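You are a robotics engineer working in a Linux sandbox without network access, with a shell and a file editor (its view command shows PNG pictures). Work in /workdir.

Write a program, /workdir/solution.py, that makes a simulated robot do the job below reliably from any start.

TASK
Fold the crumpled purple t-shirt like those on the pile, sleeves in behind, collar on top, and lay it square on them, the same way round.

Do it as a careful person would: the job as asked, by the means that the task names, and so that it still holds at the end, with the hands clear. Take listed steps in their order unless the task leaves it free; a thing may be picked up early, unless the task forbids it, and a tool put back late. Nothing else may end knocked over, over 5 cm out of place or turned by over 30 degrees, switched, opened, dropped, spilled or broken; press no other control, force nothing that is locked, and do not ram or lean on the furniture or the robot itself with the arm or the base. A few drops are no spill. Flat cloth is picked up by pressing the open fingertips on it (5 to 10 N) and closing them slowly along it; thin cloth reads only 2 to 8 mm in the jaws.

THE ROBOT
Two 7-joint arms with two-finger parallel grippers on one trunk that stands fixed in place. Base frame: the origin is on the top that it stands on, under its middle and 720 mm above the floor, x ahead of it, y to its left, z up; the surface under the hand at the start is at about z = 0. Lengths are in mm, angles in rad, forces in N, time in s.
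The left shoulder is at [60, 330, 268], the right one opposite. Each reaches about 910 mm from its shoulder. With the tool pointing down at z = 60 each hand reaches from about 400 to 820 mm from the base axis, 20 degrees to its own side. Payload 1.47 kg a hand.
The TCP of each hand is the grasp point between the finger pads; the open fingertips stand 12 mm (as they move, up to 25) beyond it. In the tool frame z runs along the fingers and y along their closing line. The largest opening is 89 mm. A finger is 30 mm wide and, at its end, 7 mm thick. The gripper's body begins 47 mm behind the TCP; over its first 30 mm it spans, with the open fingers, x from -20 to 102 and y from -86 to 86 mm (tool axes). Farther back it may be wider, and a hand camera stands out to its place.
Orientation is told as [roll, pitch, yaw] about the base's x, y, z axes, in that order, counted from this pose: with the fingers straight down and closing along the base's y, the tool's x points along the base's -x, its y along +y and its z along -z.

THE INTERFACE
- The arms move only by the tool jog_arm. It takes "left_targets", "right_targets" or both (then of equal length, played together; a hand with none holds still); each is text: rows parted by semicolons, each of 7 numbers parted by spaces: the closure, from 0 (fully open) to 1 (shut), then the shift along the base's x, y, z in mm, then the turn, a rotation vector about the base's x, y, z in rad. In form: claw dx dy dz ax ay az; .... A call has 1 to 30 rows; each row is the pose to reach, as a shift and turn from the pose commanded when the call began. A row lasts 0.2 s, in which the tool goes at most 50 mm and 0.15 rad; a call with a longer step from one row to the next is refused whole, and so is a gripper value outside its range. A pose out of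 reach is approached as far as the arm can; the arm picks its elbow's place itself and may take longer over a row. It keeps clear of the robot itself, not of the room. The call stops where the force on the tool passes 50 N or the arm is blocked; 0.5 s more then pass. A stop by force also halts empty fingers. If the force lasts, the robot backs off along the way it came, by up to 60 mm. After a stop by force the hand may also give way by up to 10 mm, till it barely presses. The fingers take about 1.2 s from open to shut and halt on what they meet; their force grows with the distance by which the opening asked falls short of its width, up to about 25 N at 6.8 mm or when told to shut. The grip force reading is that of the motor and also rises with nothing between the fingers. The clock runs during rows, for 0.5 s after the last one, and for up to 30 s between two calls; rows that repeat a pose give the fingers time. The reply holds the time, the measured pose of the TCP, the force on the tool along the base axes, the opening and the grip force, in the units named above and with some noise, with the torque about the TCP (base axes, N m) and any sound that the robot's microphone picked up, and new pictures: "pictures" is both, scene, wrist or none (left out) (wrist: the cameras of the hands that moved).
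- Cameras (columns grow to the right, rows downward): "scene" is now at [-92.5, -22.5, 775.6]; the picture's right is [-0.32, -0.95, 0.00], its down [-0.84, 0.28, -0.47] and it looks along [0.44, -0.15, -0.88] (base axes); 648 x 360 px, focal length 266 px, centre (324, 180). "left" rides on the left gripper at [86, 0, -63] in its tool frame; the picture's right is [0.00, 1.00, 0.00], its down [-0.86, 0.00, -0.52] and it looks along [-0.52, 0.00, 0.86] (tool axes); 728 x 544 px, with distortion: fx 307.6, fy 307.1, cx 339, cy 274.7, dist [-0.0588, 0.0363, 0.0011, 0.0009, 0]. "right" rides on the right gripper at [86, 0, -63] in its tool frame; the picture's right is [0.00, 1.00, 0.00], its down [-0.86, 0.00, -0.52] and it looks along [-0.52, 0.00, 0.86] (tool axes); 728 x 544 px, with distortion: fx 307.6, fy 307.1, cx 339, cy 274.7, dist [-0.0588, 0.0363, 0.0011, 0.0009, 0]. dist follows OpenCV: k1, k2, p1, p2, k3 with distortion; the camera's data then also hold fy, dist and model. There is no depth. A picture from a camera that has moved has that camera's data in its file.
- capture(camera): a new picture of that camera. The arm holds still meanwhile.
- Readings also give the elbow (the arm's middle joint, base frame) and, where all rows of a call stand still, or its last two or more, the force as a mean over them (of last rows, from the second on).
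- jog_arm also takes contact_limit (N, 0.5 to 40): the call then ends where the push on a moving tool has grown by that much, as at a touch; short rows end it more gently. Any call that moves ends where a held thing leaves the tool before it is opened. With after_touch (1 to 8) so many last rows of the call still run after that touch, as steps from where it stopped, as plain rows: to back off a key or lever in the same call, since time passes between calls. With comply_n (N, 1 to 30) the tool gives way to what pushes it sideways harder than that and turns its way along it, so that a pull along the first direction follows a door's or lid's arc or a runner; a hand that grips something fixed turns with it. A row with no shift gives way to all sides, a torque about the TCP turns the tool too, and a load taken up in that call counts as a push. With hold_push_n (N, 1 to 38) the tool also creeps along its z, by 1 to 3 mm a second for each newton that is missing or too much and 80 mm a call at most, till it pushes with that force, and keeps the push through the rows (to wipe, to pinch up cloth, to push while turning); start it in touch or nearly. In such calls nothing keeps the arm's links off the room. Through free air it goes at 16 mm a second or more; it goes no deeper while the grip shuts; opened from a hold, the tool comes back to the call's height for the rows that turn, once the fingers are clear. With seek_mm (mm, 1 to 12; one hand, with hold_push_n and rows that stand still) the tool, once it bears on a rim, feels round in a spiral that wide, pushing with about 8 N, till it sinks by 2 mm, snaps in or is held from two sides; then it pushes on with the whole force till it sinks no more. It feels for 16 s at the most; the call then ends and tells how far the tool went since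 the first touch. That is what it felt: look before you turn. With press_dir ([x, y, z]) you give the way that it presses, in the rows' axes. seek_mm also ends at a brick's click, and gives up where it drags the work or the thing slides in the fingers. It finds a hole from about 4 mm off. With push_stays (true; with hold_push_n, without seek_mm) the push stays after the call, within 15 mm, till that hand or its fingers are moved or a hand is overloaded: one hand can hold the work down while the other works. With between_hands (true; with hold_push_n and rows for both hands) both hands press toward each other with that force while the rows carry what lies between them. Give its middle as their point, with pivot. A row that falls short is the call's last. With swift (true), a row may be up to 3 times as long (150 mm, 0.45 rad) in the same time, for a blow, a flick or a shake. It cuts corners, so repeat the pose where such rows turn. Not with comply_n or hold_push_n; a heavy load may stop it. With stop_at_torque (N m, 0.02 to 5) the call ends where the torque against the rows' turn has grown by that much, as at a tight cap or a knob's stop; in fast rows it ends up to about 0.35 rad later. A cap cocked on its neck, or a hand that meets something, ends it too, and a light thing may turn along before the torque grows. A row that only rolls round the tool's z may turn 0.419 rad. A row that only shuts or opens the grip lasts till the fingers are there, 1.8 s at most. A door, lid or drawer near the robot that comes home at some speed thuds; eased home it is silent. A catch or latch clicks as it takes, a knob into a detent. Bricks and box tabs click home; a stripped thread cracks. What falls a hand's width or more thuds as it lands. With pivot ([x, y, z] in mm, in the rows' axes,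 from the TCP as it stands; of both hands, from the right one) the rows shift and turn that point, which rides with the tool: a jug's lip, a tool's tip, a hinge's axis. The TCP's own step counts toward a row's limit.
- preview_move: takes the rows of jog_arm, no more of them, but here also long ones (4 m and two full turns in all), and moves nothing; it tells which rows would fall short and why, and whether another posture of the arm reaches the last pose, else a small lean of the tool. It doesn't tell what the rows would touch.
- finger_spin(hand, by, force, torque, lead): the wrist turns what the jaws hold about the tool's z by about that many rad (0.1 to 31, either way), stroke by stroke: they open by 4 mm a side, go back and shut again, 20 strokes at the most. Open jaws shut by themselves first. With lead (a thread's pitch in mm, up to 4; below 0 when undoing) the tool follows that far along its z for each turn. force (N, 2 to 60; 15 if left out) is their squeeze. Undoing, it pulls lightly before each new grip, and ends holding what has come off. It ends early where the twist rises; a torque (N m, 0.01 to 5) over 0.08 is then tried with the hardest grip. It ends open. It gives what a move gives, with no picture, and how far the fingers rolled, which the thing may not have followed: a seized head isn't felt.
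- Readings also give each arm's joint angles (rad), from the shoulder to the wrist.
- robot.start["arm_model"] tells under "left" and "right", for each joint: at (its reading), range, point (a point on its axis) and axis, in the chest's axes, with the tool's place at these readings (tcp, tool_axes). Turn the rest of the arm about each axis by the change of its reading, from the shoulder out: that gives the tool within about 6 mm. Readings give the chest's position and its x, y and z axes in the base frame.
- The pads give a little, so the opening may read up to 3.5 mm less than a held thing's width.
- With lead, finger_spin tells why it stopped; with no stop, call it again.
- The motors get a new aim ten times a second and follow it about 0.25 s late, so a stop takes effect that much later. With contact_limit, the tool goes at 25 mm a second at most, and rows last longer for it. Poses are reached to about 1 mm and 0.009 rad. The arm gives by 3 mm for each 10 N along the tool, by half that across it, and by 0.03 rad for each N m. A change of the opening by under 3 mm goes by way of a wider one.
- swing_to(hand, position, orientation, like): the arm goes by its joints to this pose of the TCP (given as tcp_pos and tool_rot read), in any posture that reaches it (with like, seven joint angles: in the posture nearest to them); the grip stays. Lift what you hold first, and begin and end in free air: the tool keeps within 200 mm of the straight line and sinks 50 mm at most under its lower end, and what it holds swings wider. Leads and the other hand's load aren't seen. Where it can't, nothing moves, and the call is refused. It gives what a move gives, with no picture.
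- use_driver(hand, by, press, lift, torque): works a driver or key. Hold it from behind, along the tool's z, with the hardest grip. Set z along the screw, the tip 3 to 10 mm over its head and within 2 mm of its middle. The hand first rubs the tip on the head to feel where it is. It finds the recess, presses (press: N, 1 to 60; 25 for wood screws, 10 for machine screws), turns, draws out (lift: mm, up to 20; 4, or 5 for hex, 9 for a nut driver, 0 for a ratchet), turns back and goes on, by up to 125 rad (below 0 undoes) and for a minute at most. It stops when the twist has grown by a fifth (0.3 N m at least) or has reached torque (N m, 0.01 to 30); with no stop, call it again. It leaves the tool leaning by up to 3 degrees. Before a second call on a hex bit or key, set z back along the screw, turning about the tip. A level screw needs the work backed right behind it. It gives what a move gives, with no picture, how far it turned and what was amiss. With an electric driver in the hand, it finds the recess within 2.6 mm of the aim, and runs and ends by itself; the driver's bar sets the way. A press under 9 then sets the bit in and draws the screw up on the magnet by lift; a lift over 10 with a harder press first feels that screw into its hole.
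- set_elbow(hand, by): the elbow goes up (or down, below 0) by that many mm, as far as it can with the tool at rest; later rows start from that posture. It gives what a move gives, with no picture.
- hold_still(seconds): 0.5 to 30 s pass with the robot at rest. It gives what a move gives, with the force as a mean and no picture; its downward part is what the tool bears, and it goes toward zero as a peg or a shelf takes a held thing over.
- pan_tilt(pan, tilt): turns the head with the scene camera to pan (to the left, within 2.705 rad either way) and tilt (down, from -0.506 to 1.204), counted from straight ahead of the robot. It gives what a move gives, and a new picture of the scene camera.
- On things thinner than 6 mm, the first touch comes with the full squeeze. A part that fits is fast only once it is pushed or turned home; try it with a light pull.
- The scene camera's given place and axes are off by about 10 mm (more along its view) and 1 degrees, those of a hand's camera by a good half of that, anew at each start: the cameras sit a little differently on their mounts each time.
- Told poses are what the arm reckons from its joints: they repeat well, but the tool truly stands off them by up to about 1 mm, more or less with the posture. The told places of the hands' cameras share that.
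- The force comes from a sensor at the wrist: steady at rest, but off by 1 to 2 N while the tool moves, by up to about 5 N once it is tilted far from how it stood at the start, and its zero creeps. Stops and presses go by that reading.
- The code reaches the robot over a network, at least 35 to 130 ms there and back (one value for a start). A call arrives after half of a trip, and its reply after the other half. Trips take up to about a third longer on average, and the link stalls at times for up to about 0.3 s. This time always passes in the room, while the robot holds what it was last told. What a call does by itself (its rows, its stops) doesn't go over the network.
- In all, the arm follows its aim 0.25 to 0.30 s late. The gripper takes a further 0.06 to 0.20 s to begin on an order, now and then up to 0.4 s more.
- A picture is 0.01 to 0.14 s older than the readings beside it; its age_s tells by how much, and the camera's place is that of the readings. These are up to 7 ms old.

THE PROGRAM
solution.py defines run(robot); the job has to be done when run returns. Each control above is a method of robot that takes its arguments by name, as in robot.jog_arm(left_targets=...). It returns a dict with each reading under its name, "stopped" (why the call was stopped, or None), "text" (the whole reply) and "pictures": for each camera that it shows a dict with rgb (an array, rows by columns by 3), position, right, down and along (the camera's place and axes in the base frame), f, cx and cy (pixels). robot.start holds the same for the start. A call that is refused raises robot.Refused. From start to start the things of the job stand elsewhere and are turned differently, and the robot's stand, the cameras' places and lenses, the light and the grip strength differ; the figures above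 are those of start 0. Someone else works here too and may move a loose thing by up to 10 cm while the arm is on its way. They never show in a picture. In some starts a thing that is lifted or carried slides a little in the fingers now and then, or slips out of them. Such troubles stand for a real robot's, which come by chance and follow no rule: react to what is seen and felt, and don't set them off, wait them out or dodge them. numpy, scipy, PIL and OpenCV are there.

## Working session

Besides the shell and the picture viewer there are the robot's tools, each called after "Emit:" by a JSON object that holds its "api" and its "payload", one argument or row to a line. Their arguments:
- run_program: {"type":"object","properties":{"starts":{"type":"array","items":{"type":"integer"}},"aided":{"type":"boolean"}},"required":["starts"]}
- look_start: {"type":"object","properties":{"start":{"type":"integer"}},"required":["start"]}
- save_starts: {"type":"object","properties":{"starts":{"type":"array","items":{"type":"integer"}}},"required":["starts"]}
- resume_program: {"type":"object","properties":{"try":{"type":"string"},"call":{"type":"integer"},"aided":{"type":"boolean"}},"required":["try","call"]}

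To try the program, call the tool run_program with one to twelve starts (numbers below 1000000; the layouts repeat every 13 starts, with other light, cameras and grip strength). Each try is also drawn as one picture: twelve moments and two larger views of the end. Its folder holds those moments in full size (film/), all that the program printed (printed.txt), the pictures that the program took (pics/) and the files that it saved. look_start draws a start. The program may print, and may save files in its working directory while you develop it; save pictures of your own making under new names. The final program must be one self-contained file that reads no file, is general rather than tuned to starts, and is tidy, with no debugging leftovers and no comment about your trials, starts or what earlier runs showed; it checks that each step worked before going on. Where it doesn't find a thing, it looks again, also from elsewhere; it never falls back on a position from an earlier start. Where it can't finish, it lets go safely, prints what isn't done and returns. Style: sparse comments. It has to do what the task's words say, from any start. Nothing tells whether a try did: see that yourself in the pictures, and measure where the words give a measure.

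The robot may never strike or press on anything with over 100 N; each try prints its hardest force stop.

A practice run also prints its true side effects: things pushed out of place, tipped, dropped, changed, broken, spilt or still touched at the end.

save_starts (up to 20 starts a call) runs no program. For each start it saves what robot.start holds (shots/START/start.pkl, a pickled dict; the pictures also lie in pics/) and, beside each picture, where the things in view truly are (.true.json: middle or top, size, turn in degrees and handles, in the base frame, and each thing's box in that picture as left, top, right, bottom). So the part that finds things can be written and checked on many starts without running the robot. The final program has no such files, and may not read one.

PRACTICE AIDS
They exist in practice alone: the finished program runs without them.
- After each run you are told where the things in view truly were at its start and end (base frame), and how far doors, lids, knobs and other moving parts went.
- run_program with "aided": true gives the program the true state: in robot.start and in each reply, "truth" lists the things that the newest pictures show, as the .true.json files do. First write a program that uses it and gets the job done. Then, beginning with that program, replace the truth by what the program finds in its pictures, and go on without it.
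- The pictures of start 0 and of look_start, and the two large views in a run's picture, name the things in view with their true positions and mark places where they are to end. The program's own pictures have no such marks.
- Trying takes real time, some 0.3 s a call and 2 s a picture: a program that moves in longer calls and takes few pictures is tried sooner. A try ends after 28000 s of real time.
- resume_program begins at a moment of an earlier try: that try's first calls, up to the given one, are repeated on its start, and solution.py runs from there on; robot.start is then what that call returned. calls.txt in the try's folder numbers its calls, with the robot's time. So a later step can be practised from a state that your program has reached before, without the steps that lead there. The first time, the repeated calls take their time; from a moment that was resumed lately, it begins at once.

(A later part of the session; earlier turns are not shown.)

```bash
cd /workdir && cat src/c_plan.py src/z_dbg.py
```

```text
SHOULDER_PINCHES, HEM_PINCHES = ((130, -58), (100, -46), (128, -80)), ((150, -448), (135, -440), (150, -425))
WAIST_PINCH, SIDE_PINCH, SIDE_TOP = (153, WAIST), 110, -48
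WORK_SPOTS, HANGING = np.array([[240, 60], [240, -60]]), np.array([340, 0])
TRAIL = patch((-570, -420, -150, 0), (30, 90, 80, 15))
SPREAD = (np.array([[-1], [1]]) * [228, 189, 150, 140, 70, 0, 90]).reshape(-1, 1), np.tile(
    [-135, -223, -280, -350, -345, -300, -260], 2)[:, None]
FLANKS = np.repeat([-188, -145, 145, 188], 2)[:, None], np.tile([WAIST - 25, WAIST + 15], 4)[:, None]
FLAT = patch((-LENGTH, -230, -210, -117, -39, 0), (HALF_WIDTH, HALF_WIDTH, 212, 267, 148, 56))
HALVED, SLEEVES = patch((-250, 0), (HALF_WIDTH, HALF_WIDTH)), patch((-205, -120, -50), (212, 262, HALF_WIDTH))
SPREAD_GRIPS = np.array(list(itertools.product((0, 60), (1, -1), (np.pi / 2, -np.pi / 2), (np.pi / 2, -np.pi / 2))))
GRIPS = np.array([(way, *cameras) for way in (1, -1) for cameras in ((0, np.pi), (0, 0), (np.pi, np.pi))])
FLAT_GRIPS = np.array([(heap, *grip) for heap in (0, 90) for grip in GRIPS])
SIDE_GRIPS = np.array(list(itertools.product((1, -1), (1, -1), (0, np.pi), (0, np.pi))))


class Room:
    """Where cloth may lie: on the table, clear of the robot, the pile and whatever else is there."""

    def __init__(self, table, things, pile):
        self.inside, self.clear = depth_in(table), -depth_in(things)
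        self.off_pile = -depth_in(hull_mask(box(pile, PILE_HALF)))
        self.firm = (self.inside > 22) & (self.off_pile > 55)

    def relief(self, points):
        return PILE_TOP * (sample(self.off_pile, points) < 25)

    def bare(self, points):
        return (sample(self.inside, points) > 20).all() and (sample(self.off_pile, points) > 25).all()

    def cost(self, firm, loose):
        """Firm points must lie flat and free; loose ones may droop over an edge or touch something."""
        costs = (excess(sample(self.inside, firm), 10, -35) + excess(sample(self.clear, firm), 30, -3)
                 + excess(sample(self.off_pile, firm), 40, 3),
                 excess(sample(self.inside, loose), 10, -90) + excess(sample(self.clear, loose), 25, -30)
                 + np.clip((35 - sample(self.off_pile, loose)) / 60, 0, 1))
        return sum(c.max(0) + c.mean(0) for c in costs)

    def brink(self, points):
        """Penalises letting go of cloth at the table's edge."""
        return excess(sample(self.inside, points), 35, 15).max(0)

    def drop_risk(self, a, b):
        """Penalises carrying cloth beyond the table's edge, or against the robot's own pole."""
        way = np.linspace(*np.broadcast_arrays(a, b), 5)
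        return (excess(sample(self.inside, way), 20, -120) + excess(norm(way), 130, 65)).max(0)


def awkward(a, b):
    """A rough measure of how hard it is to pinch these two points."""
    def cost(*points):
        reach = [norm(p - shoulder[:2]) for p, shoulder in zip(points, SHOULDERS)]
        return (sum(excess(r, 600, 790) + excess(r, 260, 170) for r in reach)
                + excess(unit(points[LEFT] - points[RIGHT])[..., 1], 0.3, -0.5))
    return np.minimum(cost(a, b), cost(b, a)) + sum(excess(p[..., 0], 160, 60) for p in (a, b))


def search(rng, ground, strain, choices, rough):
    """The least sum of ground(place) and strain(place, *choice), its place and its choice; rough guesses the strain."""
    x = rng.uniform([80, -700, -np.pi], [800, 700, np.pi], (12000, 3))
    place = Pose(x[:, :2], x[:, 2])
    x = np.repeat(x[np.argsort(ground(place) + rough(place))[:400]], 3, 0)
    pick = rng.integers(len(choices), size=len(x))
    for scale in (45, 30, 20, 12, 6, 0):
        place = Pose(x[:, :2], x[:, 2])
        cost = ground(place) + strain(place, *choices[pick].T)
        best = np.repeat(np.argsort(cost)[:25], 14)
        fresh = np.arange(len(best)) % 14 > 0
        x = x[best] + column(fresh) * rng.normal(size=(len(best), 3)) * [scale, scale, scale / 250]
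        pick = np.where(fresh & (rng.random(len(x)) < 0.2), rng.integers(len(choices), size=len(x)), pick[best])
    return cost.min(), Pose(x[0, :2], x[0, 2]), choices[pick[0]]


def viewpoint(points, z, height, avoid=None, hands=BOTH):
    """The hand and the states from which its camera sees these points best."""
    middle = (points.min(0) + points.max(0)) / 2
    camera, slant = (g.ravel() for g in np.meshgrid(np.arange(36) * np.pi / 18, (0, 0.2, 0.4, 0.6)))
    ahead, lean = heading(camera), 0.26 + slant
    back = height * np.tan(slant) + 86 * np.cos(lean) - 88 * np.sin(lean)
    level = z + height - 86 * np.sin(lean) - 88 * np.cos(lean)
    cost = excess(np.abs((points - middle) @ ahead.T).max(0) / height, 0.3, 0.55) + slant
    if avoid is not None:
        cost = cost + 2 * (np.cos(camera - avoid) > -0.3)
    choices = []
    for h in hands:
        state = one(h, middle - column(back) * ahead, level, camera, column(lean) * ahead)
        total = cost + effort((h,), [state], pinch=False) + excess(norm(Arm(h, state[:, h]).extra_lean), 0, 0.15)
        total += norm(middle - SHOULDERS[h, :2]) / 2000
        choices.append((total.min(), h, state[total.argmin()]))
    return min(choices, key=lambda choice: choice[0])[1:]


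def either(way, a, b, z, cameras, ease=0):
    """States with the left hand at a and the right at b, or the reverse; ease turns them toward side by side."""
    middle, half = (a + b) / 2, column(way) * (a - b) / 2
    skew = axis_of(half, -half) - np.pi / 2
    half = column(norm(half)) * heading(np.pi / 2 + skew - ease * (skew - np.clip(skew, -0.6, 0.6)))
    return two(middle + half, middle - half, z, cameras)


def bent(place, s, l, bend):
    """Points of a trail that bows sideways."""
    return place(s - 4 * bend * l / 570 * (1 + l / 570), l)


def trail_keys(hand, end, z, middle, place, camera, bend):
    """One hand lifts the shirt by an end until it hangs free, and lays it down in a line."""
    def key(at, z):
        swung = wrap(bearing(at - SHOULDERS[hand, :2]) - bearing(end - SHOULDERS[hand, :2]))
        return one(hand, at, z, camera + swung)
    return ([key(end, z), key((end + middle) / 2, max(z, 200)), key(middle, 600)]
            + [key(bent(place, 0, l, bend), z) for l, z in ((-570, 600), (-560, 540), (-370, 355), (-185, 185), (0, 18))])


def lay_keys(ends, middle, span, length, relief, place, way, *cameras, heap=0, short=0):
    """Both hands lift the shirt by two spots until that length hangs free, and lay it flat.

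    Where room is scarce, some of it heaps up at the lower end (heap) or at the held end (short).
    """
    centre, half = (ends[0] + ends[1]) / 2, (ends[0] - ends[1]) / 2
    middle = middle + unit(HANGING - middle) * min(norm(HANGING - middle), 100)
    top, slack = length + 85, min(span / norm(2 * half), 1)
    lift = [either(way, at + k * half, at - k * half, z, cameras, ease=ease) for at, k, z, ease in
            ((centre, 1, 0, 0), ((centre + middle) / 2, slack, 0.43 * top, 0.5), (middle, slack, top, 1))]
    across = np.where(place.s[..., 1] < 0, -span / 2, span / 2)
    length = length - heap
    first = relief(place(0, -length))
    last = np.max([relief(place(k * across, l)) for k in (-1, -0.5, 0, 0.5, 1) for l in (-short, -short - 50)], 0)
    lay = ((-length - 15, top), (-length - 15, length + 25 + first), (25 - length, length - 40 + first),
           (-short - last, 18 + last + short), (-short - last, 18 + last))
    return lift + [two(place(across, l), place(-across, l), z, cameras) for l, z in lay]


def turned_over(place, way):
    """Whether lay_keys turns the shirt over, if the first of its ends is at +s with the cloth toward -l."""
    return (way > 0) == (place.s[..., 1] < 0)


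def pinch_effort(place, spots, room):
    """The effort of pinching the two spots (s, l) of a shirt laid at each of these places."""
    a, b = (place(*spot)[..., None, :] for spot in spots)
    return np.minimum(effort(BOTH, [either(GRIPS[:, 0], a, b, 0, GRIPS.T[1:])], room.relief).min(-1), 4)


def mirrored(spot):
    return spot, (-spot[0], spot[1])


def side_keys(shirt, fold, top, target, side, way, *cameras):
    """Both hands lift the halved shirt along one side's crease; laid down to and fro, both sides end underneath."""
    def key(pose, s, z, ease=0):
        return either(way, pose(side * s, top), pose(side * s, fold + 22), z, cameras, ease=ease)
    lay = ((45, 400), (45, 365), (-150, 165), (88, 16))
    return ([key(shirt, *k) for k in ((SIDE_PINCH, 0), (90, 100), (0, PILE_TOP + 400, 1))]
            + [key(target, s, PILE_TOP + height) for s, height in lay])


def push_keys(hand, pile, axis, distance):
    """The open fingers push the pile along one of its own axes."""
    way = column(np.sign(distance)) * (pile.s, pile.l)[axis]
    touch = pile.at - way * (PILE_HALF[axis] + 15)
    return [one(hand, touch + way * column(d), -6, bearing(-way)) for d in (-30, np.abs(distance))]


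def push_cost(hand, pile, axis, distance):
    keys = push_keys(hand, pile, axis, distance)
    slant = sum(excess(np.abs(Arm(hand, key[..., hand, :]).axes[..., 2, 1]), 0.03, 0.14) for key in keys)
    return np.where(np.abs(distance) < 1, 0, effort((hand,), keys, pinch=False) + slant + 0.1)


def stacking_effort(pile):
    target = Pose(pile.at[..., None, :], pile.angle).shifted(0, PILE_HALF[1])
    return effort(BOTH, side_keys(target, WAIST, SIDE_TOP, target, *SIDE_GRIPS.T)[3:], pinch=False)


def out_of_reach(pile):
    return stacking_effort(pile).min(-1)


def in_the_way(pile):
    """How much the pile crowds the place where both hands can lay a shirt out."""
    gaps = [norm(np.maximum(np.abs(pile.local(spot)) - PILE_HALF, 0)) for spot in WORK_SPOTS]
    return np.maximum(165 - np.array(gaps), 0).mean(0) / 27


def plan_pushes(pile, table, things, trouble):
    """The pushes (axis, distance) that lessen the trouble with the pile's place; none if that is small."""
    best = (trouble(pile) - 1.0, [])
    if best[0] < 0:
        return []
    inside, clear = depth_in(table), -depth_in(things)
    steps = np.arange(-450, 451, 15.0)
    shifts = np.array(list(itertools.product(steps, steps)))
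    s, l = patch(PILE_HALF[1] * np.array([-1, 1]), PILE_HALF[:1].repeat(2))
    for order in ((0, 1), (1, 0)):
        stops = [pile.shifted(*(shifts * k).T) for k in ((0, 0), np.eye(2)[order[0]], (1, 1))]
        swept = np.concatenate([Pose(a.at + t * (b.at - a.at), pile.angle)(s, l)
                                for a, b in zip(stops, stops[1:]) for t in (0.35, 0.7, 1)])
        cost = (excess(sample(inside, swept), -5, -25) + excess(sample(clear, swept), 35, 5)).max(0)
        cost += np.abs(shifts).sum(1) / 800
        keep = np.argsort(cost)[:600]
        cost, moves, stops = cost[keep], shifts[keep], [Pose(stop.at[keep], pile.angle) for stop in stops]
        for axis, *legs in zip(order, stops, stops[1:]):
            for start, sign in zip(legs, (1, -1)):
                cost += np.min([push_cost(h, start, axis, sign * moves[:, axis]) for h in BOTH], 0)
        cost += trouble(stops[-1])
        if cost.min() < best[0]:
            best = (cost.min(), [(axis, moves[cost.argmin(), axis]) for axis in order if moves[cost.argmin(), axis]])
    print('dock', best)
    return best[1]


import os as _os, re as _re, time as _time, traceback as _tb
_LOG = open('log.txt', 'w')
np.set_printoptions(precision=2, suppress=True, linewidth=200)
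def print(*a, **k):
    _LOG.write(' '.join(str(x) for x in a) + '\n'); _LOG.flush()
class _Spy:
    def __init__(s, r): s.r, s.start, s.Refused, s.n, s.truth = r, r.start, r.Refused, 0, r.start.get('truth')
    def __getattr__(s, name):
        def f(**k):
            t = _time.time()
            try: l = getattr(s.r, name)(**k)
            except s.Refused as e:
                print('   !! refused', name, e, {a: np.round(b, 2).tolist() for a, b in k.items() if isinstance(b, list)}); raise
            s.n += 1
            if 'left_tcp_pos' in l:
                print(f"#{s.n} {name} real {_time.time()-t:.0f} t={l['time']}", *[f"{h[0].upper()} {l[h+'_tcp_pos']} g{l[h+'_finger_gap']} F{l[h+'_wrist_force']} q3={l[h+'_joint angles'][2]:.2f} q7={l[h+'_joint angles'][6]:.2f}" for h in HANDS], l.get('stopped') or '')
            extra = [x for x in l['text'].split('\n') if x and not _re.match(r'(time|(left|right)_(tcp|tool|wrist|ft|finger|grip|joint|elbow|mean)|chest|head pan|stopped in|(left|right) joints allow)', x)]
            if extra: print('   >>', ' | '.join(extra)[:400])
            if l.get('truth'):
                s.truth = l['truth']
                if l.get('pictures'):
                    for t in l['truth']:
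                        if t['name'] == 'purple t-shirt': print('   truth', {a: t[a] for a in ('own_corners', 'neck', 'lies_open', 'top_z', 'corners')})
                        elif t['name'].startswith('folded'): print('   truth pile', t['centre'], t['yaw'])
            return l
        return f
_run = run
def run(robot):
    global SPY
    SPY = _Spy(robot)
    try: _run(SPY)
    except Exception: print(_tb.format_exc())
    print('cpu', _time.process_time())
def _logged(name, show):
    f = globals()[name]
    def g(*a, **k):
        r = f(*a, **k); print(name, show(r, a)); return r
    globals()[name] = g
_logged('search', lambda r, a: f'{r[0]:.2f} ground {float(a[1](Pose(r[1].at[None], np.array([r[1].angle])))[0]):.2f} {r[1].at.round()} {np.degrees(r[1].angle):.0f} {r[2]}')
_logged('mount_errors', lambda r, a: r * [57, 57, 57, 1, 1, 1])
def _why(hands, keys, relief):
    out = []
    for i, k in enumerate(keys):
        k = k.reshape(2, 6); arms = [Arm(h, k[h]) for h in BOTH]
        t = {'clash': clash(*arms)}
        for h in hands:
            a = arms[h]; t['strain%d' % h] = a.strain; t['lean%d' % h] = (k[h, 2] < 75) * excess(norm(a.extra_lean), 0.1, 0.75)
            if relief: t['relief%d' % h] = excess((a.balls[9:12, 2] - RADII[9:12] - relief(a.balls[9:12])).min(), 18, -2) + excess(k[h, 2] - relief(k[h]), -10, -35)
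            if i == 0: t['tilt%d' % h] = excess(abs(a.axes[2, 1]), 0.03, 0.3)
        out += [f'{i}:{n}={float(v):.1f}' + (f'(q7 {arms[int(n[-1])].joints[6]:.1f})' if n[:2] == 'st' else '') for n, v in t.items() if v > 0.5]
    return ' '.join(out)
_search, _effort = search, effort
def search(rng, ground, strain, choices, rough):
    global effort
    r = _search(rng, ground, strain, choices, rough)
    if r[0] > 2:
        effort = lambda hands, keys, relief=None, pinch=True: (len(keys) > 1 and print('why', _why(hands, keys, relief)), _effort(hands, keys, relief, pinch))[1]
        strain(r[1], *r[2]); effort = _effort
    return r

for _n in ('find_shoulders', 'find_hem'):
    _logged(_n, lambda r, a: r and f'{r.at.round()} {np.degrees(r.angle):.0f}')
def _method(name):
    f = getattr(Job, name)
    def g(s, *a, **k):
        t = s.body.now['time']; r = f(s, *a, **k)
        if r: print('VIEW' if name == 'find_shirt' else 'DID', name, t, s.body.now['time'], len(r.eyes) if name == 'find_shirt' else '')
        return r
    setattr(Job, name, g)
for _n in ('find_shirt', 'trail', 'spread', 'flatten', 'fold_half', 'fold_sides', 'make_room'): _method(_n)
```

```bash
cd /workdir && cat src/d_job.py
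```

```text
ROUNDS, CLAW, THINNEST, HOVER, HARDEST = 20, 0.5, 1.2, 170, 2.8


def raised(state, mm):
    return state + [0, 0, mm, 0, 0, 0]


class Job:
    def __init__(self, robot):
        self.body = Body(robot)
        self.errors = np.zeros((2, 6))
        self.seen = np.zeros((NX, NY), bool)
        self.pile = self.home = self.expected = None
        self.pushes, self.laid_by = [], []
        self.on_pile = self.trailed = self.missed = False
        self.last_step = None
        self.rng = np.random.default_rng(0)

    # Looking

    def picture(self, hand):
        pic = self.body.call('capture', camera=HANDS[hand])['pictures'][HANDS[hand]]
        return remounted(pic, self.errors[hand])

    def look(self, points, z, height, avoid=None, hands=BOTH):
        """A picture of these points from above, and the bearing of its camera."""
        hand, state = viewpoint(points, z, height, avoid, hands)
        self.body.travel(state)
        return self.picture(hand), state[hand, 3]

    def map_table(self, pics):
        for pic in pics:
            view = View([pic], 0)
            self.seen |= morph(view.kind == GREEN, cv2.MORPH_OPEN, 6) | view.cloth
        top = pieces(morph(self.seen, cv2.MORPH_CLOSE, 25), 1e5)
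        if not top:
            raise Failed('the table was not seen')
        self.table = hull_mask(GRID[top[0]])
        robot = np.any([norm(GRID - at) < r for at, r in zip((*SHOULDERS[:, :2], 0), (64, 64, 52))], 0)
        self.things = robot | (~top[0] & (depth_in(self.table) > 45))

    def scan(self):
        """Where the head camera sees purple cloth, the largest piece first."""
        self.body.travel(ASIDE)
        pics = [self.body.call('pan_tilt', pan=pan, tilt=1.0)['pictures']['scene'] for pan in (-0.6, 0.6)]
        self.map_table(pics)
        cloth = np.any([View([pic], 25).cloth for pic in pics], 0)
        return [GRID[part] for part in pieces(cloth & self.table, 4000)]

    def survey(self):
        """Calibrates the hand cameras, and finds the table, the pile and the shirt."""
        shots = [(h, self.body.robot.start['pictures'][HANDS[h]]) for h in BOTH]
        parts = self.scan()
        self.body.grip(BOTH, [CLAW])
        shots += [(h, self.picture(h)) for h in BOTH]
        middle = np.mean([part.mean(0) for part in parts[:2]] or [(400, 0)], 0)
        for h in BOTH:
            toward, avoid = middle - SHOULDERS[h, :2], None
            target = SHOULDERS[h, :2] + unit(toward) * np.clip(norm(toward), 380, 540)
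            for height in (500, 400):
                try:
                    pic, avoid = self.look(target + np.outer([1, -1], unit(toward) * 250), 0, height, avoid, (h,))
                    shots.append((h, pic))
                except Failed as trouble:
                    print(trouble)
        self.errors = mount_errors(shots)
        pics = [remounted(pic, self.errors[h]) for h, pic in shots]
        self.map_table(pics)
        pile, quality = max((find_pile(View([pic], 35)) for pic in pics), key=lambda fit: fit[1])
        if not any(map(self.locate_pile, ([box(pile, PILE_HALF)] if quality > 0.5 else []) + parts)):
            raise Failed('the pile was not found')
        self.expected = self.off_pile(parts)

    def off_pile(self, parts):
        rests = [part[(np.abs(self.pile.local(part)) > PILE_HALF + 45).any(1)] for part in parts]
        return max(rests, key=len) if any(len(rest) > 500 for rest in rests) else None

    def locate_pile(self, points=None):
        """Looks for the pile about these points, or where it last stood."""
        points, avoid = box(self.pile, PILE_HALF) if points is None else points, None
        for _ in range(3):
            pic, avoid = self.look(points, PILE_TOP, 330, avoid)
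            pose, quality = find_pile(View([pic], 35))
            if quality > 0.5 and norm(pose.at - points.mean(0)) < 50:
                self.pile = pose
                return True
            if quality > 0.4:
                points, avoid = box(pose, PILE_HALF), None
        return False

    def find_shirt(self):
        """A view that shows the whole shirt and no other cloth, or None."""
        free = self.table & ~morph(self.things, cv2.MORPH_DILATE, 12)
        for spot in ((420, 0), (420, 0), (300, 420), (300, -420)):
            if self.expected is None:
                self.expected = self.off_pile(self.scan())
            pics, points = [], spot + np.array([[200, 200], [-200, -200]]) if self.expected is None else self.expected
            for height in (np.clip(0.9 * np.ptp(points, axis=0).max(), 340, 520), 420, 420):
                pics.append(self.look(points, 0, height)[0])
                if (View(pics[-1:], 35).kind == GREEN)[hull_mask(box(self.pile, PILE_HALF - 20))].mean() > 0.06:
                    self.locate_pile()
                view = View(pics, 6).single_out(self.pile, free)
                if not view.cuts:
                    break
                points = GRID[view.cuts[0]]
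            self.expected = GRID[view.cloth] if view.cloth.any() else None
            if self.expected is not None:
                return view
        return None

    # Handling

    def pinch(self, hands, state, view, claw=CLAW, least=THINNEST):
        above = raised(state, HOVER)
        if len(hands) == 2:
            above[:, :2] += np.outer(SIDES, unit(state[LEFT, :2] - state[RIGHT, :2])) * 35
        self.body.travel(above)
        bare = View([self.picture(hands[0])], view.z).kind == GREEN
        if (bare & (depth_in(view.cloth) > 16)).sum() * RES ** 2 > 2500:
            raise Failed('the shirt has moved')
        self.body.glide(hands, [raised(state, 85), raised(state, 35), raised(state, 5)], claw, step=45)
        self.body.grip(hands, [*np.linspace(claw, 1, 4)[1:], 1], hold_push_n=6)
        if min(self.body.read(h, 'finger_gap') for h in hands) < least:
            raise Failed('a pinch caught too little cloth')

    def release(self, hands):
        self.body.grip(hands, [0.65])
        state = self.body.state()
        above = raised(state, 60)
        above[:, 2] = np.maximum(above[:, 2], HOVER)
        self.body.glide(hands, [raised(state, 50), above], step=45)

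    def room(self, things=False):
        return Room(self.table, self.things | things, self.pile)

    def plan_trail(self, hand, end, z, middle, cameras):
        room, bends = self.room(), (0, -110, 110)

        def lying(place, bend):
            ends = [bent(place, 0, l, bend) for l in (0, -430, -520)]
            return (room.cost(np.array(ends), bent(place, *TRAIL, bend)) + np.abs(bend) / 300
                    + (awkward(ends[0], ends[1]) + awkward(ends[0], ends[2])) / 2)

        def ground(place):
            return norm(place.at - end) / 3000 + room.drop_risk(middle, place(0, -570))

        def strain(place, camera, penalty, bend):
            keys = trail_keys(hand, end, z, middle, place, camera, bend)
            return lying(place, bend) + penalty + effort((hand,), keys, room.relief, z < 75)

        choices = np.array([(*camera, bend) for camera in cameras for bend in bends])
        cost, place, (camera, _, bend) = search(self.rng, ground, strain, choices,
                                                lambda place: np.min([lying(place, b) for b in bends], 0))
        return cost, hand, trail_keys(hand, end, z, middle, place, camera, bend), bent(place, *TRAIL, bend)[:, 0]

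    def lay_trail(self, hand, keys, footprint):
        self.expected, self.laid_by, self.trailed = footprint, keys[-1][hand:hand + 1, :2], True
        self.body.glide((hand,), keys[:-4], step=40, rest=3)
        self.on_pile = False
        self.body.glide((hand,), keys[-4:])
        self.release((hand,))

    def trail(self, view, ends=None, z=0):
        """Lets the shirt hang out from one hand."""
        points, plans = GRID[view.cloth], []
        middle = points.mean(0).astype(float)
        ends = np.array(ends or loose_ends(view.cloth, self.room().firm))
        ranks = np.arange(len(ends)) + self.trailed * self.rng.uniform(0, 2.5, len(ends))
        ranks += [9 * (len(self.laid_by) == 1 and self.was_held(end)) for end in ends]
        for rank, end in enumerate(ends[np.argsort(ranks)[:4]]):
            turns = np.arange(8) * np.pi / 4
            cameras = np.stack([bearing(end - middle) + turns, 0.4 * np.abs(np.cos(turns))], 1)
            for h in BOTH:
                if norm(end - SHOULDERS[h, :2]) < 830:
                    cost, *plan = self.plan_trail(h, end, z, middle, cameras)
                    plans.append((cost + 0.5 * rank, *plan))
            if plans and min(plan[0] for plan in plans) < 1.5 + 0.5 * rank:
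                break
        if not plans:
            raise Failed('the shirt is out of reach')
        _, hand, keys, place = min(plans, key=lambda plan: plan[0])
        self.pinch((hand,), keys[0], view)
        self.lay_trail(hand, keys[1:], place)
        return True

    def was_held(self, end):
        return any(norm(end - other) < 60 for other in self.laid_by)

    def pull(self):
        along = unit(self.body.read(LEFT, 'tcp_pos') - self.body.read(RIGHT, 'tcp_pos'))
        return (self.body.read(RIGHT, 'wrist_force') - self.body.read(LEFT, 'wrist_force')) @ along / 2

    def plan_spread(self, ends, middle, span, widest, keep_face):
        room = self.room()
        across, along = patch((-230, -135, 0), (185, 228, widest / 2))
        cases = [[(215 * k, -138), (12 * k, -298)] for k in (1, -1)] + [mirrored((150, -305))]

        def ground(place):
            return (norm(place(0, -200) - middle) / 3000 + room.brink(place(column([-145, 145]), -320))
                    + room.drop_risk(middle, place(0, -365)) + room.drop_risk(place(-200, -365), place(200, -365)))

        def lying(place, short):
            return (room.cost(place(*SPREAD), place(across, np.minimum(along, -short))) + short / 200
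                    + room.brink(place(column([-110, 110]), -40 - short)))

        def rough(place):
            return (np.min([lying(place, k) + awkward(place(widest / 2, -k), place(-widest / 2, -k)) for k in (0, 60)], 0)
                    + np.mean([awkward(place(*a), place(*b)) for a, b in cases], 0))

        def keys(width, place, short, *grip):
            return lay_keys(ends, middle, width, 350, room.relief, place, *grip, short=short)

        def strain(place, short, *grip):
            efforts = [effort(BOTH, keys(width, place, short, *grip), room.relief) for width in {span, widest}]
            return (lying(place, short) + 1.5 * np.max(efforts, 0) + 2.5 * keep_face * turned_over(place, grip[0])
                    + np.mean([pinch_effort(place, spots, room) for spots in cases], 0))

        _, place, choice = search(self.rng, ground, strain, SPREAD_GRIPS, rough)
        return place, lambda width: keys(width, place, *choice)

    def spread(self, view):
        """Lifts the shirt by two far ends, if possible by its sleeves, draws it taut and lays it down."""
        middle, room, pairs = GRID[view.cloth].mean(0).astype(float), self.room(), []
        chests = view.keycaps()[:1]
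        for ends in itertools.permutations(loose_ends(view.cloth, room.firm), 2):
            spots = [chest.local(np.array(ends)) for chest in chests]
            sleeves = any((np.abs(spot - [[250, 15], [-250, 15]]) < [110, 80]).all() for spot in spots)
            span = 0.97 * norm(ends[0] - ends[1])
            if (sleeves or span > 340 and ends[0][1] > ends[1][1]) and not all(map(self.was_held, ends)):
                pairs.append((30 * awkward(*ends) - span - 250 * sleeves, ends, span, sleeves))
        for _, ends, span, sleeves in sorted(pairs, key=lambda pair: pair[0])[:2]:
            widest = max(span, min(span + 130, 545))
            place, keys_for = self.plan_spread(ends, middle, span, widest, sleeves)
            keys = keys_for(span)
            if effort(BOTH, keys, room.relief) < HARDEST:
                break
        else:
            return False
        self.pinch(BOTH, keys[0], view)
        self.expected = place(*patch((-350, 0), (150, 280)))[:, 0]
        self.body.glide(BOTH, keys[1:4], step=38, rest=4)
        slack = self.pull()
        while span < widest - 5 and self.pull() < slack + 0.7:
            span = min(span + 20, widest)
            keys = keys_for(span)
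            self.body.glide(BOTH, keys[3:4], rest=2)
        self.body.glide(BOTH, keys[4:])
        self.release(BOTH)
        self.laid_by = keys[-1][:, :2]
        return True

    def lay(self, view, keys, footprint):
        self.pinch(BOTH, keys[0], view)
        self.expected, self.laid_by = footprint[:, 0], []
        self.body.glide(BOTH, keys[1:4], step=36, rest=4)
        self.body.glide(BOTH, keys[4:], step=30)
        self.release(BOTH)
        return True

    def plan_flat(self, shirt, spots, face_up):
        """Lifts the shirt by two spots (s, l) at its shoulders or its hem; face_up is a likelihood."""
        room, s, l = self.room(), norm(spots[0] - spots[1]) / 2, spots[:, 1].mean()
        by_hem = l < WAIST
        ends = shirt(*spots.T)[::-1 if by_hem else 1]
        length, other_end = (-l, SHOULDER_PINCHES[0]) if by_hem else (LENGTH + l, HEM_PINCHES[0])
        middle = shirt(0, WAIST)

        def laid(place):
            return (place.reversed() if by_hem else place).shifted(0, -l)

        def lying(place, heap):
            across, along = FLAT
            along = np.minimum(along, -heap) if by_hem else np.maximum(along, heap - LENGTH)
            word = sample(room.off_pile, laid(place)(0, LETTERS))
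            return (room.cost(laid(place)(*FLANKS), laid(place)(across, along)) + excess(word, 40, -40) + heap / 300
                    + room.drop_risk(middle, place(0, heap - length)))

        def rough(place):
            return (np.minimum(lying(place, 0), lying(place, 90)) + awkward(place(s, 0), place(-s, 0))
                    + awkward(*(laid(place)(*p) for p in mirrored(WAIST_PINCH))))

        def keys(place, heap, *grip):
            return lay_keys(ends, middle, 2 * s, length, room.relief, place, *grip, heap=heap)

        def strain(place, heap, *grip):
            down = np.where(turned_over(place, grip[0]), face_up, 1 - face_up)
            fold, again = (pinch_effort(laid(place), mirrored(p), room) for p in (WAIST_PINCH, other_end))
            return (lying(place, heap) + 1.5 * effort(BOTH, keys(place, heap, *grip), room.relief)
                    + (1 - down) * fold + down * (3.5 + again + heap / 40))

        cost, place, choice = search(self.rng, lambda p: norm(laid(p)(0, WAIST) - middle) / 3000, strain, FLAT_GRIPS,
                                     rough)
        return cost, keys(place, *choice), laid(place)(*FLAT)

    def flatten(self, view):
        """Lays the shirt out flat, face up if it can, once its shoulders or its hem lie open."""
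        options, plans, room = [], [], self.room()
        shoulders, hem = find_shoulders(view), find_hem(view)
        if shoulders and self.last_step != self.fold_half:
            key = sample(view.kind == YELLOW, shoulders(*patch((KEYCAP - 25, KEYCAP + 35), (30, 30)))).mean()
            # Where a side is folded over, its shoulder is free only near the neck.
            folded = uncovered(view, shoulders(column([110, 130]) * SIDES, -260)) > 0
            options.append((shoulders, [SHOULDER_PINCHES[int(skip):] for skip in folded], float(key > 0.1)))
        if hem:
            word = sample(view.white, hem(*patch((LETTERS - 15, LETTERS + 15), (45, 45)))).mean()
            hidden = len(self.laid_by) and not (view.yellow & view.cloth).any()
            options.append((hem, [HEM_PINCHES] * 2, 1 if word > 0.25 else 0.5 if hidden else 0))
        for shirt, choices, face_up in options:
            usable = [[(k * s, l) for s, l in spots if room.bare(shirt(k * s, l))] for k, spots in zip(SIDES, choices)]
            if all(usable):
                plans.append(self.plan_flat(shirt, np.array([spots[0] for spots in usable]), face_up))
        for _, keys, footprint in sorted(plans, key=lambda plan: plan[0]):
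            if effort(BOTH, keys, room.relief) < HARDEST:
                return self.lay(view, keys, footprint)
        return False

    def dock(self):
        """Where the pile will stand once it is within reach, and what it sweeps on its way there."""
        pushes, stop, swept = plan_pushes(self.pile, self.table, self.things, out_of_reach), self.pile, False
        for axis, distance in pushes:
            start, stop = stop, stop.shifted(*np.eye(2)[axis] * distance)
            swept = swept | hull_mask(np.vstack([box(start, PILE_HALF + 10), box(stop, PILE_HALF + 10)]))
        return stop, swept

    def fold_half(self, view):
        """Lifts the shirt by both sides of its waist, and lays it down with its lower half behind the chest."""
        found = find_face(view)
        if found is None:
            return False
        shirt, edges = found
        pile, swept = self.dock()
        room, target = self.room(swept), pile.shifted(0, PILE_HALF[1])
        ends, middle = shirt(edges + [21, -21], WAIST), shirt(0, WAIST)
        choices = np.array([(*a, *b) for a in GRIPS[:3, 1:] for b in SIDE_GRIPS[np.argsort(stacking_effort(pile))[:4]]])

        def laid(place):
            return place.reversed().shifted(0, -WAIST)

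        def ground(place):
            return (room.cost(laid(place)(*HALVED), laid(place)(*SLEEVES)) + norm(place.at - middle) / 3000
                    + room.drop_risk(middle, place(0, WAIST)))

        def keys(place, *cameras):
            way = np.where(turned_over(place, 1), -1, 1)
            return lay_keys(ends, middle, norm(ends[0] - ends[1]), -WAIST, room.relief, place, way, *cameras)

        def strain(place, *choice):
            return (1.5 * effort(BOTH, keys(place, *choice[:2]), room.relief)
                    + effort(BOTH, side_keys(laid(place), WAIST, SIDE_TOP, target, *choice[2:])))

        _, place, choice = search(self.rng, ground, strain, choices, lambda p: awkward(p(150, -60), p(-150, -60)))
        if effort(BOTH, keys(place, *choice[:2]), room.relief) > HARDEST or not room.bare(ends):
            return False
        return self.lay(view, keys(place, *choice[:2]), laid(place)(*patch((-250, 0), (260, 260))))

    def push(self, axis, distance):
        hand = min(BOTH, key=lambda h: push_cost(h, self.pile, axis, distance))
        start, stop = push_keys(hand, self.pile, axis, distance)
        self.body.travel(raised(start, HOVER))
        self.body.grip((hand,), [0])
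        self.body.glide((hand,), [raised(start, 60), start], step=45)
        self.body.glide((hand,), [stop], step=16)
        back = stop + 20 * join(heading(stop[:, 3]), [0, 0, 0, 0])
        self.body.glide((hand,), [back, raised(back, HOVER)], step=45)
        self.pile = self.pile.shifted(*np.eye(2)[axis] * distance)
        if self.on_pile:
            self.pile = find_packet(self.view_packet(), self.pile)[1]
        else:
            self.locate_pile()

    def move_pile(self, view, trouble):
        pushes = plan_pushes(self.pile, self.table, self.things | view.cloth, trouble)
        for axis, distance in pushes:
            self.home = self.home or self.pile
            self.pushes.append(axis)
            self.push(axis, distance)
        return bool(pushes)

    def make_room(self, view):
        return not self.pushes and self.move_pile(view, lambda pile: in_the_way(pile) + out_of_reach(pile) / 99)

    def fold_sides(self, view):
        """Carries the halved shirt to the pile, and folds its sides under as it lays it there."""
        found = find_half(view)
        if found is None:
            return False
        self.locate_pile()
        self.move_pile(view, out_of_reach)
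        shirt, fold, top = found
        target = self.pile.shifted(0, 5 - (fold + top) / 2)
        s, l = shirt.local(GRID[view.cloth]).T
        edges = np.array([l[np.abs(s - side * SIDE_PINCH) < 4].max() for side in SIDE_GRIPS[:, 0]])
        # The upper pinch has to reach the hem as well, which ends the lower the longer the fold is.
        tops = np.minimum(edges - 19, SIDE_TOP + 1.5 * min(fold + 250, 0)) - 16 * self.missed
        costs = effort(BOTH, side_keys(shirt, fold, tops, target, *SIDE_GRIPS.T), self.room().relief)
        print('side', tops[costs.argmin()], costs)
        if costs.min() > HARDEST + 1:
            return False
        keys = side_keys(shirt, fold, tops[costs.argmin()], target, *SIDE_GRIPS[costs.argmin()])
        least, self.missed = THINNEST if self.missed else 4.6, True
        self.pinch(BOTH, keys[0], view, 0.4, least)
        self.expected, self.missed = None, False
        self.body.glide(BOTH, keys[1:4], step=34, rest=3)
        self.on_pile = True
        self.body.glide(BOTH, keys[4:], step=28)
        self.release(BOTH)
        return True

    def view_packet(self):
        return View([self.look(box(self.pile, PILE_HALF), PILE_TOP, 380)[0]], PILE_TOP + 16)

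    def inspect(self, limit=1):
        """Whether the shirt lies neatly on the pile; if not, it is taken off again."""
        view = self.view_packet()
        view.cloth = find_packet(view, self.pile)[0]
        if untidiness(view, GRID[view.cloth], self.pile) <= limit:
            return True
        print('the shirt does not lie neatly on the pile')
        corners = sorted(box(self.pile, PILE_HALF - 28), key=lambda corner: -sample(depth_in(self.table), corner))
        self.trail(view, corners, PILE_TOP + 8)
        return False

    def pat(self):
        """Presses down the two corners of the fold."""
        for side in (1, -1):
            spot, cameras = self.pile(side * 78, -88), np.arange(12) * np.pi / 6
            hand, state = min(((h, one(h, spot, PILE_TOP + 30, c)) for h in BOTH for c in cameras),
                              key=lambda choice: effort(choice[:1], choice[1:]))
            self.body.travel(raised(state, 120))
            self.body.glide((hand,), [raised(state, 45), state], 0.7, step=25)
            self.body.grip((hand,), [0.7] * 8, hold_push_n=5)
            self.body.glide((hand,), [raised(state, 120)], step=45)

    def return_pile(self):
        for axis in self.pushes[::-1] * 2:
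            distance = self.pile.local(self.home.at)[axis]
            if abs(distance) > 22:
                self.push(axis, distance - 6 * np.sign(distance))
        if self.home and norm(self.pile.at - self.home.at) > 45:
            raise Failed('the pile is not back in its place')
        self.pushes, self.home = [], None

    def recover(self):
        """Lays down whatever still hangs from a hand, and lifts the hands clear."""
        body, state = self.body, self.body.state()
        holding = [h for h in BOTH if body.claws[h] > 0.9 and body.read(h, 'finger_gap') > 1.5 and state[h, 2] > 100]
        if holding:
            hand = max(holding, key=lambda h: body.read(h, 'finger_gap'))
            try:
                if body.claws[1 - hand] > 0.9:
                    self.release((1 - hand,))
                body.travel(np.where(column(np.equal(BOTH, hand)), body.state(), ASIDE), detour=False)
                at, z, camera = state[hand, :2], *state[hand, 2:4]
                _, _, keys, place = self.plan_trail(hand, at, z, at, np.array([[camera, 0]]))
                return self.lay_trail(hand, keys[2:], place)
            except Failed as trouble:
                print(trouble)
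        state = body.state()
        busy = tuple(h for h in BOTH if body.claws[h] > 0.9 or state[h, 2] < 120)
        for h in busy:
            try:
                self.release((h,))
            except Failed as trouble:
                print(trouble)

    def work(self):
        """Each round takes the furthest step that the shirt's state allows and that hasn't kept failing."""
        self.survey()
        steps = ((self.make_room, 1), (self.fold_sides, 2), (self.fold_half, 2), (self.flatten, 3), (self.spread, 3),
                 (self.trail, ROUNDS))
        tries = np.zeros(len(steps))
        for _ in range(ROUNDS):
            try:
                if not self.on_pile:
                    view = self.find_shirt()
                    if view is None and self.inspect():
                        print('the shirt was not found')
                        break
                    for rank, (step, limit) in enumerate(steps if view else ()):
                        tries[rank] += 1
                        if tries[rank] <= limit and step(view):
                            tries[:rank], self.last_step = 0, step
                            break
                        tries[rank] -= 1
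                if self.on_pile and self.inspect():
                    self.return_pile()
                    self.pat()
                    if self.inspect(1.2):
                        return
            except Failed as trouble:
                print(trouble)
                self.recover()
        raise Failed('the shirt is not folded')


def run(robot):
    job = Job(robot)
    for stage in (job.work, job.return_pile, lambda: job.body.travel(ASIDE)):
        try:
            stage()
        except Failed as trouble:
            print(f'Not done: {trouble}')
```

```bash
cd /workdir && sed -n 44,100p src/b_see.py; ls; cat lg.sh; cat spans.py sides.py fin.py
```

```text
    v = pic.get('fy', pic['f']) * (y * q + p1 * (r2 + 2 * y * y) + 2 * p2 * x * y) + pic['cy']
    return np.where(column(z > 1), np.stack([u, v], -1), -1e4).astype(np.float32)


def colours(pic):
    rgb = cv2.GaussianBlur(pic['rgb'], (0, 0), 0.8).astype(np.float32) + 6
    a, b = np.log(rgb[..., 0] / rgb[..., 1]), np.log(rgb[..., 2] / rgb[..., 1])
    out = np.full(a.shape, OTHER, np.uint8)
    out[rgb.max(2) < 75] = DARK
    out[rgb.min(2) > 130] = PALE
    out[(b < -0.2) & (a > -0.03) & (a < -0.4 * b) & (rgb[..., 0] > 140)] = YELLOW
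    out[(a < -0.04) & (b < -0.02) & (a + b < -0.15) | (a < -0.14) & (b < 0.08)] = GREEN
    out[(a > 0.06) & (b > 0.18)] = PURPLE
    return out


def remounted(pic, error):
    """The picture with its camera turned (rad) and shifted (mm) along its own axes."""
    axes = np.array([pic['right'], pic['down'], pic['along']]).T
    right, down, along = (axes @ Rotation.from_rotvec(error[:3]).as_matrix()).T
    return dict(pic, right=right, down=down, along=along, position=pic['position'] + axes @ error[3:])


def features(pic):
    """Distinct spots of a picture: their rays in the camera's axes and their descriptors."""
    spots, descriptors = cv2.SIFT_create(2000, contrastThreshold=0.01).detectAndCompute(
        cv2.cvtColor(pic['rgb'], cv2.COLOR_RGB2GRAY), None)
    lens = np.array([[pic['f'], 0, pic['cx']], [0, pic['fy'], pic['cy']], [0, 0, 1]])
    flat = cv2.undistortPoints(np.array([[spot.pt] for spot in spots]), lens, np.array(pic['dist'], float))
    return unit(join(flat[:, 0], 1)), descriptors


def misfit(pics, rays):
    """The angles by which the rays of matched spots in two pictures fail to meet."""
    u, v = (r @ [p['right'], p['down'], p['along']] for p, r in zip(pics, rays))
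    base = np.subtract(pics[0]['position'], pics[1]['position'])
    return np.cross(u, v) @ base / (np.hypot(norm(np.cross(u, base)), norm(np.cross(v, base))) + 1e-6)


def mount_errors(shots):
    """How each hand camera really sits on its mount, from (hand, picture) pairs of a still scene."""
    found, pairs = [features(pic) for _, pic in shots], []
    for i, j in itertools.combinations(range(len(shots)), 2):
        matches = cv2.BFMatcher().knnMatch(found[i][1], found[j][1], k=2)
        m, n = np.array([(a.queryIdx, a.trainIdx) for a, b in matches if a.distance < 0.7 * b.distance],
                        int).reshape(-1, 2).T
        rays = np.array([found[i][0][m], found[j][0][n]])
        rays = rays[:, (np.abs(misfit((shots[i][1], shots[j][1]), rays)) < 0.08) & (norm(rays[0] - rays[1]) > 0.05)]
        if rays.shape[1] > 10:
            pairs.append((i, j, rays[:, ::rays.shape[1] // 80 + 1]))
    usual = np.array([0.01, 0.01, 0.01, 4, 4, 10])

    def residuals(x, noise):
        pics = [remounted(pic, x.reshape(2, 6)[hand] * usual) for hand, pic in shots]
        r = np.concatenate([[0]] + [misfit((pics[i], pics[j]), rays) for i, j, rays in pairs]) / noise
        return np.r_[np.sign(r) * np.sqrt(np.log1p(r * r)), x]

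big.py
build.sh
dev
dry5.py
dry7.py
dry8.py
dry9.py
ex
ex.sh
fake.py
fin.py
gaps.py
half.py
hmap.py
lg.sh
mkset.py
mkset2.py
mont.py
pics
pinches.py
pre.py
pre0.pkl
pre1.pkl
rec3.py
rec4.py
ridge.py
rounds.py
runs
set.pkl
shots
shoul.py
sides.py
solution.py
spans.py
src
src_015
src_016
src_019
src_020
start0
sub.py
summ.sh
t1.py
t2.py
t3.py
t4.py
tcal.py
tcal2.py
tcal3.py
tools.py
trec.py
trec2.py
troom.py
troom2.py
tsee.py
tv.py
v
waist.py
wall.sh
world.py
# lg.sh run starts...
r=$1; shift
for k in "$@"; do echo "== $k"; grep -v '^#\|truth\|taken\|^why\|mount\|^ \[\|^cpu\|None$\|^side\|^dock\|   >>' runs/${r}_start$k/log.txt | sed 's/np.float[0-9]*//g; s/search \([0-9.]*\) .*/S\1/; s/VIEW find_shirt [0-9.]* /\nV /; s/DID \([a-z_]*\) .*/\U\1/; s/\([0-9]\.[0-9][0-9]\)[0-9]*/\1/g; s/find_//' | tr '\n' '|' | sed 's/||/\n/g' | cut -c1-400; echo; done
import glob,re,sys,numpy as np
for d in sorted(glob.glob('runs/0*_start*')):
    if d[5:8] not in sys.argv[1:]: continue
    L=open(d+'/log.txt').read().split('\n'); out=[]; js=[]; t=None
    for l in L:
        if l.startswith('   truth {'): t=eval(l[9:])
        if l.startswith('VIEW'): js=[]; t0=t
        if 'jog_arm' in l: js.append(np.array([eval(a) for a in re.findall(r'[LR] (\[.*?\]) g',l)]))
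        if l.startswith('DID'):
            k=l.split()[1]
            if k=='spread':
                C=np.array(t0['own_corners']+[t0['neck']])[:,:2]; D=np.linalg.norm(js[1][:,None,:2]-C,axis=2)
                out.append('sp(%s %d>%d)'%(''.join('HHSSN'[x.argmin()] if x.min()<60 else 'hhssn'[x.argmin()] for x in D),np.linalg.norm(js[1][0]-js[1][1]),np.linalg.norm(js[-3][0]-js[-3][1])))
            elif k=='trail':
                C=np.array(t0['own_corners']+[t0['neck']])[:,:2]; j=js[1]; x=np.linalg.norm(j[j[:,2].argmin(),:2]-C,axis=1)
                out.append('tr(%s)'%('HHSSN'[x.argmin()] if x.min()<60 else 'hhssn'[x.argmin()]))
            else: out.append(k.upper()[:6])
    print(d[5:],' '.join(out))
import glob,re,sys,numpy as np
for d in sorted(glob.glob('runs/0*_start*')):
    if d[5:8]<'014': continue
    try: L=open(d+'/log.txt').read().split('\n')
    except: continue
    for i,l in enumerate(L):
        if l.startswith('side '):
            half=[x for x in L[:i] if x.startswith('half')][-1].split()[1:]
            tr=[x for x in L[:i] if 'own_corners' in x]
            js=[x for x in L[i:i+60] if 'jog_arm' in x][:5]
            if len(js)<5: continue
            P=[re.findall(r'[LR] (\[.*?\]) g(\S+) F\S+ \S+ \S+ q3=(\S+)',j) for j in js]
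            p=np.array([eval(x[0])[:2] for x in P[1]]); g=[x[1] for x in P[1]]; q3=[x[2] for x in P[3]]
            s=''
            if tr:
                t=eval(tr[-1].strip()[6:]); neck=np.array(t['neck'][:2]); c=int(np.argmin(np.linalg.norm(p-neck,axis=1)))
                u=p[c]-p[1-c]; u/=np.linalg.norm(u); H=np.array(t['own_corners'])[:2,:2]; H=H[np.argsort(np.linalg.norm(H-p[c],axis=1))]
                s=f'gap collar {g[c]} fold {g[1-c]} hem beyond pinch {((H-p[c])@u).round()}'
            ins=[x for x in L[i:] if x.startswith('inspect')]
            print(d[5:].ljust(13),np.round([float(x) for x in half[:3]]),s,q3,re.sub(r'\[\[.*','',ins[0])[8:] if ins else '')
import sys,re,glob,json
from tools import *
# fin.py out run starts: the last pictures of the packet on the pile, in the pile's frame
out,run=sys.argv[1],sys.argv[2]; ims=[]
for k in sys.argv[3].split(','):
    d=f'runs/{run}_start{k}'; T=open(d+'/log.txt').read(); m=re.search(r'mount_errors \[\[(.*?)\]\n \[(.*?)\]\]',T)
    err=np.array([[float(x) for x in g.split()] for g in m.groups()])/[57,57,57,1,1,1]
    exec(''.join(open(f'src/{n}.py').read() for n in ('a_arm','b_see')))
    pics=sorted(glob.glob(d+'/pics/*.png')); nums=[int(p.split('/')[-1][:3]) for p in pics if 'scene' not in p]; caps=[x for x in nums if nums.count(x)==1]
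    for l in T.split('\n'):
        if '>> taken' in l: n=caps.pop(0)
        m=re.match(r'   truth pile (\[.*\]) (.*)',l)
        if m and eval(m.group(1))[2]>20: pile=(*eval(m.group(1))[:2],float(m.group(2)))
        if l.startswith('inspect'):
            f=[p for p in pics if int(p.split('/')[-1][:3])==n][-1]; pic=remounted(load(f),err[int('right' in f)])
            P=Pose(pile[:2],np.radians(pile[2]+90)); r=0.75; u=np.arange(-180,180,r); S,L=np.meshgrid(u,-u)
            uv=project(pic,join(P(S,L),55).astype(np.float32)); im=cv2.remap(pic['rgb'],uv,None,cv2.INTER_CUBIC)[:,:,::-1].copy()
            im=np.clip(im*(150/np.median(im[140:340,140:340].max(2))),0,255).astype(np.uint8)
            for sx in (-1,1):
                for sy in (-1,1): cv2.drawMarker(im,(int((180+sx*107.5)/r),int((180+sy*122)/r)),(0,255,255),0,12)
            cv2.putText(im,f's{k} {n}',(3,14),0,0.5,(0,255,255),1); ims.append(im)
cv2.imwrite(out,grid(ims,min(4,len(ims)))); print(len(ims))
```

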